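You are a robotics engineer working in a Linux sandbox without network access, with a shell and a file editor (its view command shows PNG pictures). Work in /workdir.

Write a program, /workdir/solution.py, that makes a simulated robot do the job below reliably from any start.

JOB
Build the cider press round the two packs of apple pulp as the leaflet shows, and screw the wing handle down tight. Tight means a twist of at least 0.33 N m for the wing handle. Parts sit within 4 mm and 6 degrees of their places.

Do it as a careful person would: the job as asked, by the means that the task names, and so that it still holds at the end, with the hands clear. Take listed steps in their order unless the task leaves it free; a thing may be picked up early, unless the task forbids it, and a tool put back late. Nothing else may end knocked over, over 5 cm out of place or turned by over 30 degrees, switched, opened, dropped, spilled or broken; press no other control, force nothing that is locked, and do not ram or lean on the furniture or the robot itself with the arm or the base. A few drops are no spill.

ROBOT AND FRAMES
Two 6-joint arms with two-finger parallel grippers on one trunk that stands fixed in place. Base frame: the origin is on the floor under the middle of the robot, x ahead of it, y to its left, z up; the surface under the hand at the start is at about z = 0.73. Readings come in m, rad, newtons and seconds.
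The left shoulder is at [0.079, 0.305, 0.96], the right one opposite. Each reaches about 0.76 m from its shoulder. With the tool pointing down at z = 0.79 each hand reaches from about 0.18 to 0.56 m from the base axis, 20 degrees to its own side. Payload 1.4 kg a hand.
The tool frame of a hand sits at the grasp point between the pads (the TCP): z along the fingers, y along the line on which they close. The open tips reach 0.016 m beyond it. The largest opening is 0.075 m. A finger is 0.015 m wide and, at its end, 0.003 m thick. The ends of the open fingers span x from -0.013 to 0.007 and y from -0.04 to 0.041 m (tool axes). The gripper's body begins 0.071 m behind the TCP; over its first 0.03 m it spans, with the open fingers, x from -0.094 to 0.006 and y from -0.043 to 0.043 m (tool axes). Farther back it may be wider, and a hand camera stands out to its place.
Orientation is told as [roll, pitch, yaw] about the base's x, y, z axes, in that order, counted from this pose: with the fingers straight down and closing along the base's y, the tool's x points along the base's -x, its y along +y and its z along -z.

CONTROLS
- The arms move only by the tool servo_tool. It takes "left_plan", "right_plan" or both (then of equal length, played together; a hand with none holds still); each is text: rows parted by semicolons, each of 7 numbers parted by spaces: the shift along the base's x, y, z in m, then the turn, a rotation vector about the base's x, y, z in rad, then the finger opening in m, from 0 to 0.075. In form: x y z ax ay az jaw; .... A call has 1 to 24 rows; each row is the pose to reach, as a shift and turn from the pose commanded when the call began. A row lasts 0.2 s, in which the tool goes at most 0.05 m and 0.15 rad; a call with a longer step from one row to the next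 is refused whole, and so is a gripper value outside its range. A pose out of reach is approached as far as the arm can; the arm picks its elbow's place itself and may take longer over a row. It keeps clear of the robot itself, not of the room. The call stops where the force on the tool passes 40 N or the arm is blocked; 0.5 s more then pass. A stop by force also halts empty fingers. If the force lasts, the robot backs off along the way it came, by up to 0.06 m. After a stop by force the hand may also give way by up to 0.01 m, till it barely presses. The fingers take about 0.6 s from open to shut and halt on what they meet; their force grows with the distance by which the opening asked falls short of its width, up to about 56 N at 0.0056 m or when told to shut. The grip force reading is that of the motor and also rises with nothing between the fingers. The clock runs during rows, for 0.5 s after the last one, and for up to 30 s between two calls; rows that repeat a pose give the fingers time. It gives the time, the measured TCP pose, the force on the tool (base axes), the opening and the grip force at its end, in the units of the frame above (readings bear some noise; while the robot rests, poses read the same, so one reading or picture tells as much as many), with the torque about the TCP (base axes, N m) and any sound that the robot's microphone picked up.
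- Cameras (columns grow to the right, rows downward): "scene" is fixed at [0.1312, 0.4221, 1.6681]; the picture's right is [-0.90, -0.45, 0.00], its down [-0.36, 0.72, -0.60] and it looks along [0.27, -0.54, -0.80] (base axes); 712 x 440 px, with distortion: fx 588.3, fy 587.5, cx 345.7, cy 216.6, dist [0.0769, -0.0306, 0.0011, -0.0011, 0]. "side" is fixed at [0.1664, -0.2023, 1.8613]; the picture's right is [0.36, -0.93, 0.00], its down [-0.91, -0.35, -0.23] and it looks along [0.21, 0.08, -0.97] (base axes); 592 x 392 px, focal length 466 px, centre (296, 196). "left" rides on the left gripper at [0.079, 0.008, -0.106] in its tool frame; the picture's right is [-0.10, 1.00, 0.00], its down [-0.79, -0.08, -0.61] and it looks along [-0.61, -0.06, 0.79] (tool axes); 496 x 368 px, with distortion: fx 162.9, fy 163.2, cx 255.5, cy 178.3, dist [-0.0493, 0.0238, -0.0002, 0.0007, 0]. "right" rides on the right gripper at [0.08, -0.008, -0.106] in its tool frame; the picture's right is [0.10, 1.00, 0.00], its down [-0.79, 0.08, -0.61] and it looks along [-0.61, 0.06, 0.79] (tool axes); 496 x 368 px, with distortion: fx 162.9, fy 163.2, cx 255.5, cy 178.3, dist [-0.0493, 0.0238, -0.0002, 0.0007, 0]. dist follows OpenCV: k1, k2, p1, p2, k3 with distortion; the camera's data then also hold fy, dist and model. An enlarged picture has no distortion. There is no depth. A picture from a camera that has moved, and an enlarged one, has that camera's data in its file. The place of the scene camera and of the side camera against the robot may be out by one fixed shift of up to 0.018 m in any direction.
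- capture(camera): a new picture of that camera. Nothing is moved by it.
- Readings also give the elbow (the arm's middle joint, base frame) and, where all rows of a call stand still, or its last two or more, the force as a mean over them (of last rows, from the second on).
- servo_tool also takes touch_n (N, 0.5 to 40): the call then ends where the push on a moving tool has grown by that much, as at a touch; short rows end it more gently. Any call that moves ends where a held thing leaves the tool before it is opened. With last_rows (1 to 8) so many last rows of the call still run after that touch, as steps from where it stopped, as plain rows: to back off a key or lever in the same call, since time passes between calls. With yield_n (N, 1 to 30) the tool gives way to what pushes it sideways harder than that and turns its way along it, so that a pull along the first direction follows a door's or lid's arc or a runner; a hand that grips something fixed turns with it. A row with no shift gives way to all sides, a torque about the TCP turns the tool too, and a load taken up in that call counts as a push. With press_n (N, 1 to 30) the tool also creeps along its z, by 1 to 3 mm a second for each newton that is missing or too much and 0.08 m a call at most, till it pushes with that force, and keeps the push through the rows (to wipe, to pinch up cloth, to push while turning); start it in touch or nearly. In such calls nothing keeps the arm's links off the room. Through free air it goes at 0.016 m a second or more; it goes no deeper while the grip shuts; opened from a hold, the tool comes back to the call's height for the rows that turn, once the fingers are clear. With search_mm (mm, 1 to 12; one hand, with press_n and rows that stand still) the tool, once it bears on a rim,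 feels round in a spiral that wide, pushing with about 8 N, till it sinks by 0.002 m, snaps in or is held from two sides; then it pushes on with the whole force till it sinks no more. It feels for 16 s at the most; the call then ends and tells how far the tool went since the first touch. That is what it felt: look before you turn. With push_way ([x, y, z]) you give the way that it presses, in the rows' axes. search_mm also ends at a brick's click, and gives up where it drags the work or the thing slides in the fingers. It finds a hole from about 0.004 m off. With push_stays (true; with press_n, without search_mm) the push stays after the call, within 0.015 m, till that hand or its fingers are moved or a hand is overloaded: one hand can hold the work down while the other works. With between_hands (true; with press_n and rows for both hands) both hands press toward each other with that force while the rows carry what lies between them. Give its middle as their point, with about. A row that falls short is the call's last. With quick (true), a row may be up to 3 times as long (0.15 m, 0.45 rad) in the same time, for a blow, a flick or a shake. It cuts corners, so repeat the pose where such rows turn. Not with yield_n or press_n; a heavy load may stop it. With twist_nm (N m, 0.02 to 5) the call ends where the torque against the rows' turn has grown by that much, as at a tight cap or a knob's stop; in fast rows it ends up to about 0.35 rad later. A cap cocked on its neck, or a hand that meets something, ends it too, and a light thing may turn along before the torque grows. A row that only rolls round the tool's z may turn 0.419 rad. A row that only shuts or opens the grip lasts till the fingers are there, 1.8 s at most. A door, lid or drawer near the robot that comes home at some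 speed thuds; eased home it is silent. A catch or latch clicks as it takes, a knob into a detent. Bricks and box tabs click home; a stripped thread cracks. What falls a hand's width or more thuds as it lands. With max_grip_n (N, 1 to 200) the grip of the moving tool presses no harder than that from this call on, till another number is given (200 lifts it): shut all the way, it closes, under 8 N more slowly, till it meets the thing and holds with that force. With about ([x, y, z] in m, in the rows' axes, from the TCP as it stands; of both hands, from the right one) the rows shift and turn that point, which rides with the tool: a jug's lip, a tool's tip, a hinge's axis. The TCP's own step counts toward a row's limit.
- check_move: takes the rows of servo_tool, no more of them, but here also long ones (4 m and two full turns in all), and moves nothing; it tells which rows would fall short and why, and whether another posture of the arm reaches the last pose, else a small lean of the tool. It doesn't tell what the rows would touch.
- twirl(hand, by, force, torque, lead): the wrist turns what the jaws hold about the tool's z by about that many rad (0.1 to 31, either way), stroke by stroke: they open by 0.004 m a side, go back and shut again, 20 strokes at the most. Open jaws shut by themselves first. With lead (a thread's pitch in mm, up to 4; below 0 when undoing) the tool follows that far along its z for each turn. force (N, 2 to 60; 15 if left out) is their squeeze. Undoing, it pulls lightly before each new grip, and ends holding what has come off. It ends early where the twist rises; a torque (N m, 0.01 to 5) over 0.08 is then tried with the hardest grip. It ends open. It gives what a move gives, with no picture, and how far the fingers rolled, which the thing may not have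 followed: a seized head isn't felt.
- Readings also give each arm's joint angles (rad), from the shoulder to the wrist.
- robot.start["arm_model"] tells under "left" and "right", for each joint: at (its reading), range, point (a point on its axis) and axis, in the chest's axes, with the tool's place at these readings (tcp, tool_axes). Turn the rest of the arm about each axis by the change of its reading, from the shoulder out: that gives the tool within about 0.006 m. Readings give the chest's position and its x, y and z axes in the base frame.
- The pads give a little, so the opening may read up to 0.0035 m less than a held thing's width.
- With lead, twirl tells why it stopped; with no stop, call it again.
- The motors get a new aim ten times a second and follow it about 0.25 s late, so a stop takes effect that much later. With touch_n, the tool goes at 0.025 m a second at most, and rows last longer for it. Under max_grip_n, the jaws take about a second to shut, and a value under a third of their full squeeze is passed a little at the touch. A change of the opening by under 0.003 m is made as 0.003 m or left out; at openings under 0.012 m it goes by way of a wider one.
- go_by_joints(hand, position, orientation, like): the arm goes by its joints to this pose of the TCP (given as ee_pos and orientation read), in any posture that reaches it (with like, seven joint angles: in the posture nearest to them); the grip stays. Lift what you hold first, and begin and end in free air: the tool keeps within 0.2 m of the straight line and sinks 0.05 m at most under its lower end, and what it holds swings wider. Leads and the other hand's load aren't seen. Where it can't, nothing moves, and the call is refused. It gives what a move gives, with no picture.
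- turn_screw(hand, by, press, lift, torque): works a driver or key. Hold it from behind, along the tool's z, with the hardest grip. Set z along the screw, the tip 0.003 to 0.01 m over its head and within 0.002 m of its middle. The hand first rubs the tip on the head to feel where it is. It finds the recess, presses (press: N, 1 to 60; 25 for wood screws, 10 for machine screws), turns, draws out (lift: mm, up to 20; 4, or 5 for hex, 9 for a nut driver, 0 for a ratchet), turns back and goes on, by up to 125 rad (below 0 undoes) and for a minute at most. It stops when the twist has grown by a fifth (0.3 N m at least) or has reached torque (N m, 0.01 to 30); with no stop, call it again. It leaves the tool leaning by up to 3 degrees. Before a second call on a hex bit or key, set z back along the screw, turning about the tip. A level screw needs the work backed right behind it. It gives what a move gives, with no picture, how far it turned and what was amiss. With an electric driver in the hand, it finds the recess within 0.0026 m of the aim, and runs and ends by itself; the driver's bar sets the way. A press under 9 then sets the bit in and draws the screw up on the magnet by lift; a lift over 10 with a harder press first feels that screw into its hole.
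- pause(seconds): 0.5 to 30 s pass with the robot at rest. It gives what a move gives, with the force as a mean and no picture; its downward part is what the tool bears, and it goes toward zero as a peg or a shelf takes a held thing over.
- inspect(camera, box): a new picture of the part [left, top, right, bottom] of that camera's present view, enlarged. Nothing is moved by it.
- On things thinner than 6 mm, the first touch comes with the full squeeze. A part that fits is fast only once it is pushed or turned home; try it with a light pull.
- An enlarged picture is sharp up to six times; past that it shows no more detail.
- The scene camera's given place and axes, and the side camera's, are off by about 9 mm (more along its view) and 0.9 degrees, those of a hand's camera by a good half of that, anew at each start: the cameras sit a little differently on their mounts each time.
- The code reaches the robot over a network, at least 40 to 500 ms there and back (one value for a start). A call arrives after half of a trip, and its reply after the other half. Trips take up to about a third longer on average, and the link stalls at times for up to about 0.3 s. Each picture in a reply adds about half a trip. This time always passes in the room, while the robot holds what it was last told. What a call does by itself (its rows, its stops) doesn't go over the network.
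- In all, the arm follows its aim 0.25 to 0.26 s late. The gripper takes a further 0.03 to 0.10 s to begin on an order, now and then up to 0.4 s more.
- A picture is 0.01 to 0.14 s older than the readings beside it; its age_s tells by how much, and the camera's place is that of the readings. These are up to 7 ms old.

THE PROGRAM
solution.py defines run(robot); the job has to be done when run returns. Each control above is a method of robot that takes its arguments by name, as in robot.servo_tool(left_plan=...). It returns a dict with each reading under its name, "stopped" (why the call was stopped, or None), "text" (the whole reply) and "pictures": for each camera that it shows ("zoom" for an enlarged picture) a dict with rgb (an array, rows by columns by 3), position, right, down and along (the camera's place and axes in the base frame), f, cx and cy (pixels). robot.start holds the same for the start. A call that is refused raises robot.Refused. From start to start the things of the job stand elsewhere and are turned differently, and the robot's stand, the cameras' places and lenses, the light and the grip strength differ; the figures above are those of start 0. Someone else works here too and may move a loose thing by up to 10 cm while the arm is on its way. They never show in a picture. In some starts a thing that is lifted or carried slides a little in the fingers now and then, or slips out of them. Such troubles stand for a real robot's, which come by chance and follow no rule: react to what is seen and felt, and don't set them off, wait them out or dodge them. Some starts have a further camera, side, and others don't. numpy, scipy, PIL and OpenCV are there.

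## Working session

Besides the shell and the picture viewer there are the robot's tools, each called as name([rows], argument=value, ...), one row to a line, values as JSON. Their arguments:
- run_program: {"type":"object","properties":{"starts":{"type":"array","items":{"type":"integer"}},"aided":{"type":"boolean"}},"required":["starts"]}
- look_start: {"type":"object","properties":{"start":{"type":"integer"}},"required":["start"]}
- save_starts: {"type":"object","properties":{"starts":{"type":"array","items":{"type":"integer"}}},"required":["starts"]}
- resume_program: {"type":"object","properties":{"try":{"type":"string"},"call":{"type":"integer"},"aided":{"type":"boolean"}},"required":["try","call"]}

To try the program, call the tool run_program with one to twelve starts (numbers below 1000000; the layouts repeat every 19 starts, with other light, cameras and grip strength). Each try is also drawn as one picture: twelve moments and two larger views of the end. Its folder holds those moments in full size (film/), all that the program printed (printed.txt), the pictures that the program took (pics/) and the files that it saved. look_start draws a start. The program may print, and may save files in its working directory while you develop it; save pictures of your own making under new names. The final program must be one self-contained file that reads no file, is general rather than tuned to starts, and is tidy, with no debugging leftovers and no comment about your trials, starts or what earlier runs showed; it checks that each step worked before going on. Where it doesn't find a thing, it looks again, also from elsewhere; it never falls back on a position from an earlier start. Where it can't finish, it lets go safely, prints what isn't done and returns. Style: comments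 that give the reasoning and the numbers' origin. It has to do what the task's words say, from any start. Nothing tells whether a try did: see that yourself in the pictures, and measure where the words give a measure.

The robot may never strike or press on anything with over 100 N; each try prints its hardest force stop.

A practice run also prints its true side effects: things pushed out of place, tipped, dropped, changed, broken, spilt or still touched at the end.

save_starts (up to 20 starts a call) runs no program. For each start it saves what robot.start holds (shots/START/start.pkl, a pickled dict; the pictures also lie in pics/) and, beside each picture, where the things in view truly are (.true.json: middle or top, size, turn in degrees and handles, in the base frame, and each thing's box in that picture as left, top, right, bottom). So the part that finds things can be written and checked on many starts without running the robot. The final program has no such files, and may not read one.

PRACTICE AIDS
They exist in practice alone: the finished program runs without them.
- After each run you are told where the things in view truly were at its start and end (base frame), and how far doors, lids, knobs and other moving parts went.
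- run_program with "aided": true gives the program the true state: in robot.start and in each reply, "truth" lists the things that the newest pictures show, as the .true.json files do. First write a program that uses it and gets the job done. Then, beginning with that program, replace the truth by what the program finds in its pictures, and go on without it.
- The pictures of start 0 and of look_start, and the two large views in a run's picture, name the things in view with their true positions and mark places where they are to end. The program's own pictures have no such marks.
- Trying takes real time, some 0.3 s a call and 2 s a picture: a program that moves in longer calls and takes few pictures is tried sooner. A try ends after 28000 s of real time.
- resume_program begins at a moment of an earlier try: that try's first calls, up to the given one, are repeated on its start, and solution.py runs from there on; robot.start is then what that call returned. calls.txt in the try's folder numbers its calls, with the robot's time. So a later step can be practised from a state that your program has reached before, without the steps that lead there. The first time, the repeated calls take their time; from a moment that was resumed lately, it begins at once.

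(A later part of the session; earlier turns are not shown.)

```bash
cd /workdir && wc -l src/*.py
```

```text
   120 src/a_geom.py
    80 src/b_kin.py
   207 src/c_shape.py
    88 src/d_view.py
   230 src/e_parts.py
   111 src/f_belief.py
   205 src/g_arm.py
   141 src/h_sight.py
   200 src/i_cell.py
   150 src/j_route.py
   316 src/k_find.py
   298 src/l_plan.py
   233 src/m_work.py
   147 src/n_wing.py
    32 src/z_job.py
  2558 total
```

```bash
cd /workdir && cat src/a_geom.py src/b_kin.py src/e_parts.py
```

```text
import contextlib
import copy
import heapq
import itertools
import math

import cv2
import numpy as np
from scipy.linalg import block_diag
from scipy.spatial.transform import Rotation

UP = np.array([0.0, 0.0, 1.0])
TOOL_DOWN = np.diag([-1.0, 1.0, -1.0])    # tool axes at roll = pitch = yaw = 0
DEG = math.pi / 180


def rot(v):
    """Rotation matrix of a rotation vector."""
    return cv2.Rodrigues(np.asarray(v, float).reshape(3, 1))[0]


def rotvec(R):
    return Rotation.from_matrix(R).as_rotvec()


def rx(a):
    return rot([a, 0, 0])


def ry(a):
    return rot([0, a, 0])


def rz(a):
    return rot([0, 0, a])


def pose(R=None, p=(0, 0, 0)):
    T = np.eye(4)
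    if R is not None:
        T[:3, :3] = R
    T[:3, 3] = p
    return T


def inv(T):
    out = T.copy()
    out[..., :3, :3] = np.swapaxes(T[..., :3, :3], -1, -2)
    out[..., :3, 3] = -np.einsum("...ji,...j->...i", T[..., :3, :3], T[..., :3, 3])
    return out


def apply(T, pts):
    """Points moved by one pose, or by each of a stack of poses."""
    shift = T[:3, 3] if T.ndim == 2 else T[:, None, :3, 3]
    return np.asarray(pts, float) @ np.swapaxes(T[..., :3, :3], -1, -2) + shift


def nudged(T, twist):
    """T shifted and turned by a small twist along and about its own axes."""
    return T @ pose(rot(twist[3:]), twist[:3])


def twist_of(T):
    return np.r_[T[:3, 3], rotvec(T[:3, :3])]


def adjoint(T):
    """Carries a twist from the frame T into the outer frame."""
    A = np.zeros((6, 6))
    A[:3, :3] = A[3:, 3:] = T[:3, :3]
    A[:3, 3:] = np.cross(T[:3, 3], T[:3, :3].T).T
    return A


def turned(T, v, about):
    """T turned by the rotation vector v (outer axes) about the point `about`."""
    R = rot(v)
    return pose(R @ T[:3, :3], R @ (T[:3, 3] - about) + about)


def blend(A, B, s):
    v = rotvec(B[:3, :3] @ A[:3, :3].T)
    return pose(rot(v * s) @ A[:3, :3], A[:3, 3] + s * (B[:3, 3] - A[:3, 3]))


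def gap(A, B):
    """Shift and turn (outer axes) that lead from pose A to pose B."""
    return B[:3, 3] - A[:3, 3], rotvec(B[:3, :3] @ A[:3, :3].T)


def unit(v):
    v = np.asarray(v, float)
    return v / (np.linalg.norm(v) + 1e-12)


def norm(v):
    return float(np.linalg.norm(v))


def wrap(a, period=2 * math.pi):
    return (a + period / 2) % period - period / 2


def yaw_of(T):
    return math.atan2(T[1, 0] - T[0, 1], T[0, 0] + T[1, 1])


def tilt_of(T):
    return math.acos(min(1.0, max(-1.0, T[2, 2])))


def shifted(T, shifts):
    """Copies of the pose or poses T, moved by `shifts` (outer axes)."""
    shifts = np.asarray(shifts, float)
    out = np.broadcast_to(T, np.broadcast_shapes(T.shape[:-2], shifts.shape[:-1]) + (4, 4)).copy()
    out[..., :3, 3] += shifts
    return out




# ---------------------------------------------------------------- kinematics
# Link lengths from robot.start["arm_model"], turned back to the posture with an
# upright upper arm and the tool straight down. Joint angles are counted from
# that posture and have the same sense on both arms: swivel, shoulder, elbow,
# wrist pitch, wrist yaw, roll.
SWIVEL_X, SWIVEL_Y, SHOULDER_OUT, SHOULDER_Z = 0.06, 0.3, 0.02, 0.96
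UPPER, FORE, FORE_UP = 0.264, 0.245, 0.06
WRIST, TOOL_LEN, TOOL_OFF = 0.074, 0.1663, 0.044
FORE_LEN, FORE_ANGLE = math.hypot(FORE, FORE_UP), math.atan2(FORE_UP, FORE)
Q_LOW = np.array([-2.58, -1.535, -1.32, -3.106, -1.535, -2.059])
Q_HIGH = np.array([2.58, 2.059, 1.483, -0.035, 1.535, 2.059])
JOINT_AXES = [2, 1, 1, 1, 0, 2]
LINKS = [(SHOULDER_OUT, 0, 0), (0, 0, UPPER), (FORE, 0, FORE_UP), (0, 0, -WRIST), (0, 0, 0), (-TOOL_OFF, 0, -TOOL_LEN)]
SIDE = {"left": 1, "right": -1}


def joints_of(hand, reading):
    s, h = SIDE[hand], math.pi / 2
    a = reading
    return np.array([-s * a[0], a[1], a[3] - h, a[4] - h, s * (a[5] - h), s * a[6]])


def links(hand, q):
    """Frames [..., 7, 4, 4] of the six joints, each after its turn, and of the tool."""
    q = np.asarray(q, float)
    T = pose(None, [SWIVEL_X, SIDE[hand] * SWIVEL_Y, SHOULDER_Z])
    frames = []
    for n, (k, link) in enumerate(zip(JOINT_AXES, LINKS)):
        i, j = (k + 1) % 3, (k + 2) % 3
        turn = np.tile(np.eye(4), q.shape[:-1] + (1, 1))
        turn[..., i, i] = turn[..., j, j] = np.cos(q[..., n])
        turn[..., j, i], turn[..., i, j] = np.sin(q[..., n]), -np.sin(q[..., n])
        frames.append(T @ turn)
        T = frames[-1] @ pose(None, link)
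    return np.stack(frames + [T @ pose(TOOL_DOWN)], -3)


def fk(hand, q):
    return links(hand, q)[..., 6, :, :]


def joint_twists(hand, q):
    """The twist (base frame, about its origin) of the tool for a unit turn of each joint, as columns."""
    frames = links(hand, q)
    axes = frames[np.arange(6), :3, JOINT_AXES]
    return np.c_[np.cross(frames[:6, :3, 3], axes), axes].T


def ik(hand, T, bias=np.zeros(6)):
    """Joint angles (elbow up) for tool poses T[..., 4, 4], and the reserve of each.

    The reserve is the smallest distance to a joint's limit or to the stretched
    elbow, in rad; it is negative for a pose out of reach. The limits hold for
    the motors' readings, which are short of the true angles by `bias`.
    """
    x, z, p = T[..., :3, 0], T[..., :3, 2], T[..., :3, 3]
    w = p - TOOL_OFF * x - TOOL_LEN * z
    dx, dy = w[..., 0] - SWIVEL_X, w[..., 1] - SIDE[hand] * SWIVEL_Y
    swivel = np.arctan2(dy, dx)
    c, s = np.cos(swivel), np.sin(swivel)
    zu, zv = c * z[..., 0] + s * z[..., 1], c * z[..., 1] - s * z[..., 0]
    pitch = np.arctan2(-zu, -z[..., 2])
    yaw = np.arcsin(np.clip(zv, -1, 1))
    u = np.hypot(dx, dy) - SHOULDER_OUT + WRIST * np.sin(pitch)
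    h = w[..., 2] - SHOULDER_Z + WRIST * np.cos(pitch)
    span = np.hypot(u, h)
    bend = np.arccos(np.clip((span ** 2 - UPPER ** 2 - FORE_LEN ** 2) / (2 * UPPER * FORE_LEN), -1, 1))
    shoulder = np.arctan2(u, h) - np.arctan2(FORE_LEN * np.sin(bend), UPPER + FORE_LEN * np.cos(bend))
    elbow = bend - (math.pi / 2 - FORE_ANGLE)
    xu, xv = c * x[..., 0] + s * x[..., 1], c * x[..., 1] - s * x[..., 0]
    ahead = np.cos(pitch) * xu - np.sin(pitch) * x[..., 2]
    above = np.sin(pitch) * xu + np.cos(pitch) * x[..., 2]
    roll = np.arctan2(-(np.cos(yaw) * xv + np.sin(yaw) * above), -ahead)
    q = np.stack([swivel, shoulder, elbow, pitch - shoulder - elbow, yaw, roll], -1)
    reserve = np.minimum(q - bias - Q_LOW, Q_HIGH - q + bias).min(-1)
    reserve = np.minimum(reserve, bend - bias[2] - 0.25 - 10 * np.maximum(span - UPPER - FORE_LEN, 0))
    # With the wrist near the swivel's axis the joints wander.
    return q, np.minimum(reserve, 4 * (np.hypot(dx, dy) - 0.09))
# --------------------------------------------------------------------- parts
# All sizes are in metres and come from fitting these outlines to close pictures
# of the parts. Each part's frame has z up as it is fitted in the press, with its
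# origin in the bottom face; round parts, packs and plates have it on their axis.
TABLE_Z, BOARD = 0.73, 0.008
SLOT_R, SLOT_TOP, PAN_FLOOR, SPINDLE_TOP, RAIL_H = 0.0616, 0.047, 0.030, 0.2155, 0.0223
STAVE = np.array([0.011, 0.042, 0.115])
PACK_R, PACK_FLAT, PACK_H = 0.0482, 0.0082, 0.094
HOOP_LIP, HOOP_H, PLATE_H, BLOCK_H, COLLAR_H, WING_H = 0.015, 0.0173, 0.037, 0.024, 0.014, 0.030
PITCH = 0.003    # of the spindle's thread, which is right-handed
GROOVES = (np.arange(4) - 1.5) * 0.055 + 0.0325
RACK_PLACES = [(x, y, BOARD) for x in GROOVES for y in (-0.045, 0.045)]


def pan_shape():
    """The spindle is the z axis, the spout points along -x and the rib runs along y."""
    s = Shape(0.003)
    s.arc(0.1006, 0.0447, 1, -1, 0.001)
    s.cylinder(0.107, 0.0275, 0.0447, 0.001, hollow=slab(PAN_FLOOR, 1, 0.1006))
    s.cylinder(0.0059, PAN_FLOOR, SPINDLE_TOP - 0.004, edges="v")
    s.cylinder(0.0042, SPINDLE_TOP - 0.004, SPINDLE_TOP, edges="t")
    for k in range(8):
        a = (k + 0.5) * math.pi / 4
        slot = s.walls(oblong(0.0563, 0.067, -0.0211, 0.0211, a), PAN_FLOOR, SLOT_TOP + 1e-5, 0.0006, -1, "t")
        s.prism(oblong(0.0526, 0.072, -0.0246, 0.0246, a), PAN_FLOOR, SLOT_TOP, 0.0006, "t", slot)
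    for a in (0, math.pi):
        s.prism(oblong(-0.0044, 0.0044, 0.007, 0.052, a), PAN_FLOOR, 0.0405, 0.0008, "t")
    gutter = s.walls(oblong(-0.14, -0.1, -0.012, 0.012), 0.026, 0.04, 0.0008, -1, "")
    s.prism(oblong(-0.1317, -0.1, -0.0157, 0.0157), 0.022, 0.038, 0.0008, "tbv", gutter)
    for k in range(4):
        a = (k + 0.5) * math.pi / 2
        s.cylinder(0.0135, 0, 0.029, 0, "b", centre=(0.0993 * math.cos(a), 0.0993 * math.sin(a)))
    return s.done()


def box_shape(x0, x1, y0, y1, z0, z1, bevel=0.0, step=0.002):
    s = Shape(step)
    s.prism(oblong(x0, x1, y0, y1), z0, z1, bevel)
    return s.done()


def stave_shape():
    """Both ends are chamfered all round."""
    s, (thick, wide, tall) = Shape(), STAVE * [0.5, 0.5, 1]
    rings = ((0.0016, 0), (0, 0.0032), (0, tall - 0.0032), (0.0016, tall))
    s.loft([np.c_[oblong(cut - thick, thick - cut, cut - wide, wide - cut), [z] * 4] for cut, z in rings], crease=0.3)
    return s.done()


def pack_shape():
    s = Shape(0.003)
    rings = ((0.0025, 0), (0, 0.008), (0, PACK_H - 0.008), (0.0025, PACK_H))
    s.loft([bow(PACK_R - inset, PACK_FLAT + inset, z, 10) for inset, z in rings])
    return s.done()


def hoop_shape():
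    """A skirt that goes round the staves, a lip that rests on them, and two tabs."""
    s = Shape(0.003)
    s.arc(0.0762, 0, -1)
    s.arc(0.0736, HOOP_H, 1)
    s.cylinder(0.0759, 0, HOOP_H, 0.002, "v", s.bore(0.0548, HOOP_LIP, HOOP_H, 0.0003))
    for a in (0, math.pi):
        s.prism(oblong(-0.0157, 0.0157, 0.0632, 0.0675, a), HOOP_H, 0.0412, 0.0012)
    return s.done()


def plate_shape():
    s = Shape()
    s.loft([bow(0.0515, 0.0078, z, 12) for z in (0, 0.0132)], 0.0003)
    s.prism(oblong(0.0212, 0.0368, -0.0298, 0.0298), 0.0132, PLATE_H, 0.001)
    return s.done()


def block_shape():
    s = Shape()
    s.prism(oblong(-0.046, 0.046, -0.018, 0.018), 0, BLOCK_H, 0.0003, hollow=s.bore(0.0069, 0, BLOCK_H))
    return s.done()


def collar_shape():
    s = Shape()
    s.cylinder(0.019, 0, COLLAR_H, 0.0007, hollow=s.bore(0.0066, 0, COLLAR_H, 0.0007))
    return s.done()


def wing_shape():
    s = Shape()
    s.cylinder(0.015, 0, WING_H, 0.0007, hollow=s.bore(0.0061, 0, WING_H, 0.0005))
    for a in (0, math.pi):
        s.prism(oblong(-0.0055, 0.0055, 0.012, 0.0485, a), 0.013, WING_H, 0.0025)
    return s.done()


def board_shape(grooves=(), staves=()):
    """A board, with grooves across x, and with staves that stand in them."""
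    s = Shape(0.004)
    s.prism(oblong(-0.15, 0.15, -0.115, 0.115), 0, BOARD, 0.0005)
    for x, side in itertools.product(grooves, (-0.0109, 0.0109)):
        s.prism(oblong(x + side - 0.0046, x + side + 0.0046, -0.0795, 0.0795), BOARD, BOARD + RAIL_H, 0.0005, "tv")
    for x, y, z in staves:
        s.prism(oblong(-0.0055, 0.0055, -0.021, 0.021) + [x, y], z, z + STAVE[2], 0.0015, "tv")
    return s.done()


def leaflet_shape():
    """An A3 card that leans back along x by 31 degrees, with its prop behind it."""
    s = Shape(0.012)
    s.loft([[[0.15, y, 0], [0, y, 0], [0.153, y, 0.2546]] for y in (-0.21, 0.21)])
    s.edges[s.edges[:, 0] > 0.601 * s.edges[:, 2] + 0.001, 14] = 2
    return s.done()


def finger_shape(sides, opening=0.0):
    """The fingers on the given sides (+1, -1) of the tool's y axis."""
    s = Shape()
    # In mm: z, then x of the back and of the front, then the thickness.
    layers = [(-57, -90, 10, 22), (-45, -86, 9.4, 17.8), (-35, -60, 8.7, 14.3), (-24, -37.8, 7.9, 10.3),
              (-12, -27.7, 7, 6.7), (9, -12.1, 5.5, 4.2), (16, -6, 5, 3.2)]
    for side in sides:
        rings = [np.c_[oblong(back, front, *sorted(side * (np.array([0.5, thick]) + 500 * opening))), [z] * 4] / 1000
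                 for z, back, front, thick in layers]
        for pair in zip(rings, rings[1:]):
            s.loft(pair)
    # No edge shows where two layers meet, and near its root the finger is only roughly of this shape.
    x, z, level = s.edges[:, 0], s.edges[:, 2], np.abs(s.edges[:, 5]) < 0.01
    s.edges[(level & (z < 0.015)) | (z < -0.045) | ((z < -0.024) & (x < 0)), 14] = 2
    return s.done()


def palm_shape():
    """The gripper's body and motor, in the tool's frame."""
    s = Shape(0.006)
    s.prism(oblong(-0.092, 0.008, -0.044, 0.044), -0.084, -0.057)
    s.cylinder(0.030, -0.2, -0.084, centre=(-TOOL_OFF, 0))
    return s.done()


def stalk_shape():
    """The hand's camera on its stalk, in the tool's frame."""
    s = Shape(0.006)
    s.prism(oblong(-0.02, 0.066, -0.016, 0.016), -0.125, -0.1)
    s.prism(oblong(0.064, 0.101, -0.024, 0.024), -0.131, -0.092)
    return s.done()


FINGERS, PALM, STALK = {side: finger_shape([side]) for side in (1, -1)}, palm_shape(), stalk_shape()
# Boxes round the upper arm, the forearm and the wrist, each with the joint whose frame it rides in.
LIMBS = [(1, box_shape(-0.035, 0.035, -0.045, 0.045, 0.04, UPPER + 0.04, step=0.015)),
         (2, box_shape(-0.04, FORE + 0.035, -0.04, 0.04, 0.015, FORE_UP + 0.035, step=0.015)),
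         (3, box_shape(-0.04, 0.08, -0.036, 0.036, -WRIST - 0.035, 0.035, step=0.012))]

SHOULDER = Shape(0.01)
SHOULDER.cylinder(0.058, -0.085, 0.04, centre=(0.01, 0))
SHOULDER.done()
# The palm, the camera and the limbs are known less well than the fingers, and count as that much larger.
MARGINS = {PALM: 0.002, STALK: 0.003, **{shape: 0.006 for _, shape in LIMBS}}


def hand_bodies(tool, opening):
    """Shapes and poses of the two fingers, the palm and the camera."""
    across = tool[..., :3, 1] * np.asarray(opening)[..., None] / 2
    return [(FINGERS[side], shifted(tool, side * across)) for side in FINGERS] + [(PALM, tool), (STALK, tool)]


def pinches(points, axis, width, cost=0.0, step=7.5):
    """Grips at `points` that close along the level `axis`, coming from every direction round it."""
    grips = []
    for point in np.array(points, float).reshape(-1, 3) / 1000:
        for angle in np.arange(-180, 180, step) * DEG:
            along = rot(np.multiply(axis, angle)) @ -UP
            # The middle of a pad's flat end lies 6 mm beyond the TCP.
            grips.append((pose(np.c_[np.cross(axis, along), axis, along], point - 0.006 * along), width / 1000, cost))
    return grips


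class Kind:
    """A sort of part: its shape, the turns that leave it looking the same, and the ways to hold it.

    `rough` is how closely its outline follows the model.
    """

    def __init__(self, name, shape, symmetry=1, grips=(), rough=0.0003):
        self.name, self.shape, self.rough = name, shape, rough
        self.turns = np.array([pose(rz(2 * math.pi * k / symmetry)) for k in range(symmetry)])
        if grips:
            tools, widths, costs = map(np.array, zip(*grips))
            gaps = [clearance(body, poses, shape, np.eye(4), 0.003) for body, poses in hand_bodies(tools, widths + 0.006)]
            free = np.min(gaps, 0) > 0.0015
            self.tools, self.widths, self.costs = tools[free], widths[free], costs[free]

    def mistrust(self, tool):
        """Make a grip that has failed, and those within 20 degrees of it, dearer."""
        self.costs[(self.tools[:, :3, :3] * tool[:3, :3]).sum((1, 2)) > 1 + 2 * math.cos(20 * DEG)] += 0.3


def part_kinds():
    """Points are in mm in the part's frame; a grip costs more the less firmly it holds."""
    x, y = np.eye(3)[:2]
    stave, pack, hoop, plate, block, collar, wing = ([] for _ in range(7))
    for z, cost in ((111, 1.0), (106, 0.4), (98, 0.1), (85, 0.1), (65, 0.2), (48, 0.3)):
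        stave += pinches([0, 0, z], y, 42, cost + 0.3) + pinches([0, 0, z], x, 11, cost)
        stave += pinches([[0, -12, z], [0, 12, z]], x, 11, cost + 0.3, 15)
    hoop += pinches([0, 65.4, 32], y, 5.3) + pinches([0, 65.4, 32], -y, 5.3)
    for sign in (1, -1):
        for off, width, cost in ((0, 40, 0), (10, 39.7, 0.1), (17, 38.5, 0.4), (23, 37, 1.0)):
            for side in {off, -off}:
                pack += pinches([[8.2 + width / 2, side, z] for z in (84, 74, 55)], sign * x, width, cost)
        for a in np.arange(-60, 61, 20) * DEG:
            hoop += pinches(rz(a) @ [66, 0, 13], sign * rz(a) @ x, 21, 0.8, 15)
        for off, cost in ((0, 0), (11, 0.2), (21, 0.5)):
            plate += pinches([[29, side, 28] for side in {off, -off}], sign * x, 15.6, cost)
        plate += pinches([29, 0, 28], sign * y, 59.6, 0.2)
    for off, cost in ((0, 0), (14, 0.2), (28, 0.6)):
        block += pinches([[side, 0, 15] for side in {off, -off}], y, 36, cost)
    for z, cost in ((10, 0), (12, 0.2), (14, 0.6)):
        collar += pinches([0, 0, z], y, 38, cost)
    for a in range(-40, 41, 10):
        wing += pinches([0, 0, 16], rz(a * DEG) @ x, 30, abs(a) / 50) + pinches([0, 0, 22], rz(a * DEG) @ x, 30, 0.2 + abs(a) / 50)
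    wing += pinches([[0, 30, 22], [0, -30, 22]], x, 11, 0.5)
    return {kind.name: kind for kind in (
        Kind("pan", pan_shape()), Kind("leaflet", leaflet_shape(), rough=0.002),
        Kind("board", board_shape(), rough=0.0006), Kind("rack", board_shape(GROOVES), rough=0.0006),
        Kind("full rack", board_shape(GROOVES, RACK_PLACES), rough=0.0008),
        Kind("stave", stave_shape(), 2, stave), Kind("pack", pack_shape(), 1, pack, 0.0015),
        Kind("hoop", hoop_shape(), 2, hoop), Kind("plate", plate_shape(), 1, plate),
        Kind("block", block_shape(), 2, block), Kind("collar", collar_shape(), 24, collar),
        Kind("wing", wing_shape(), 2, wing))}
```

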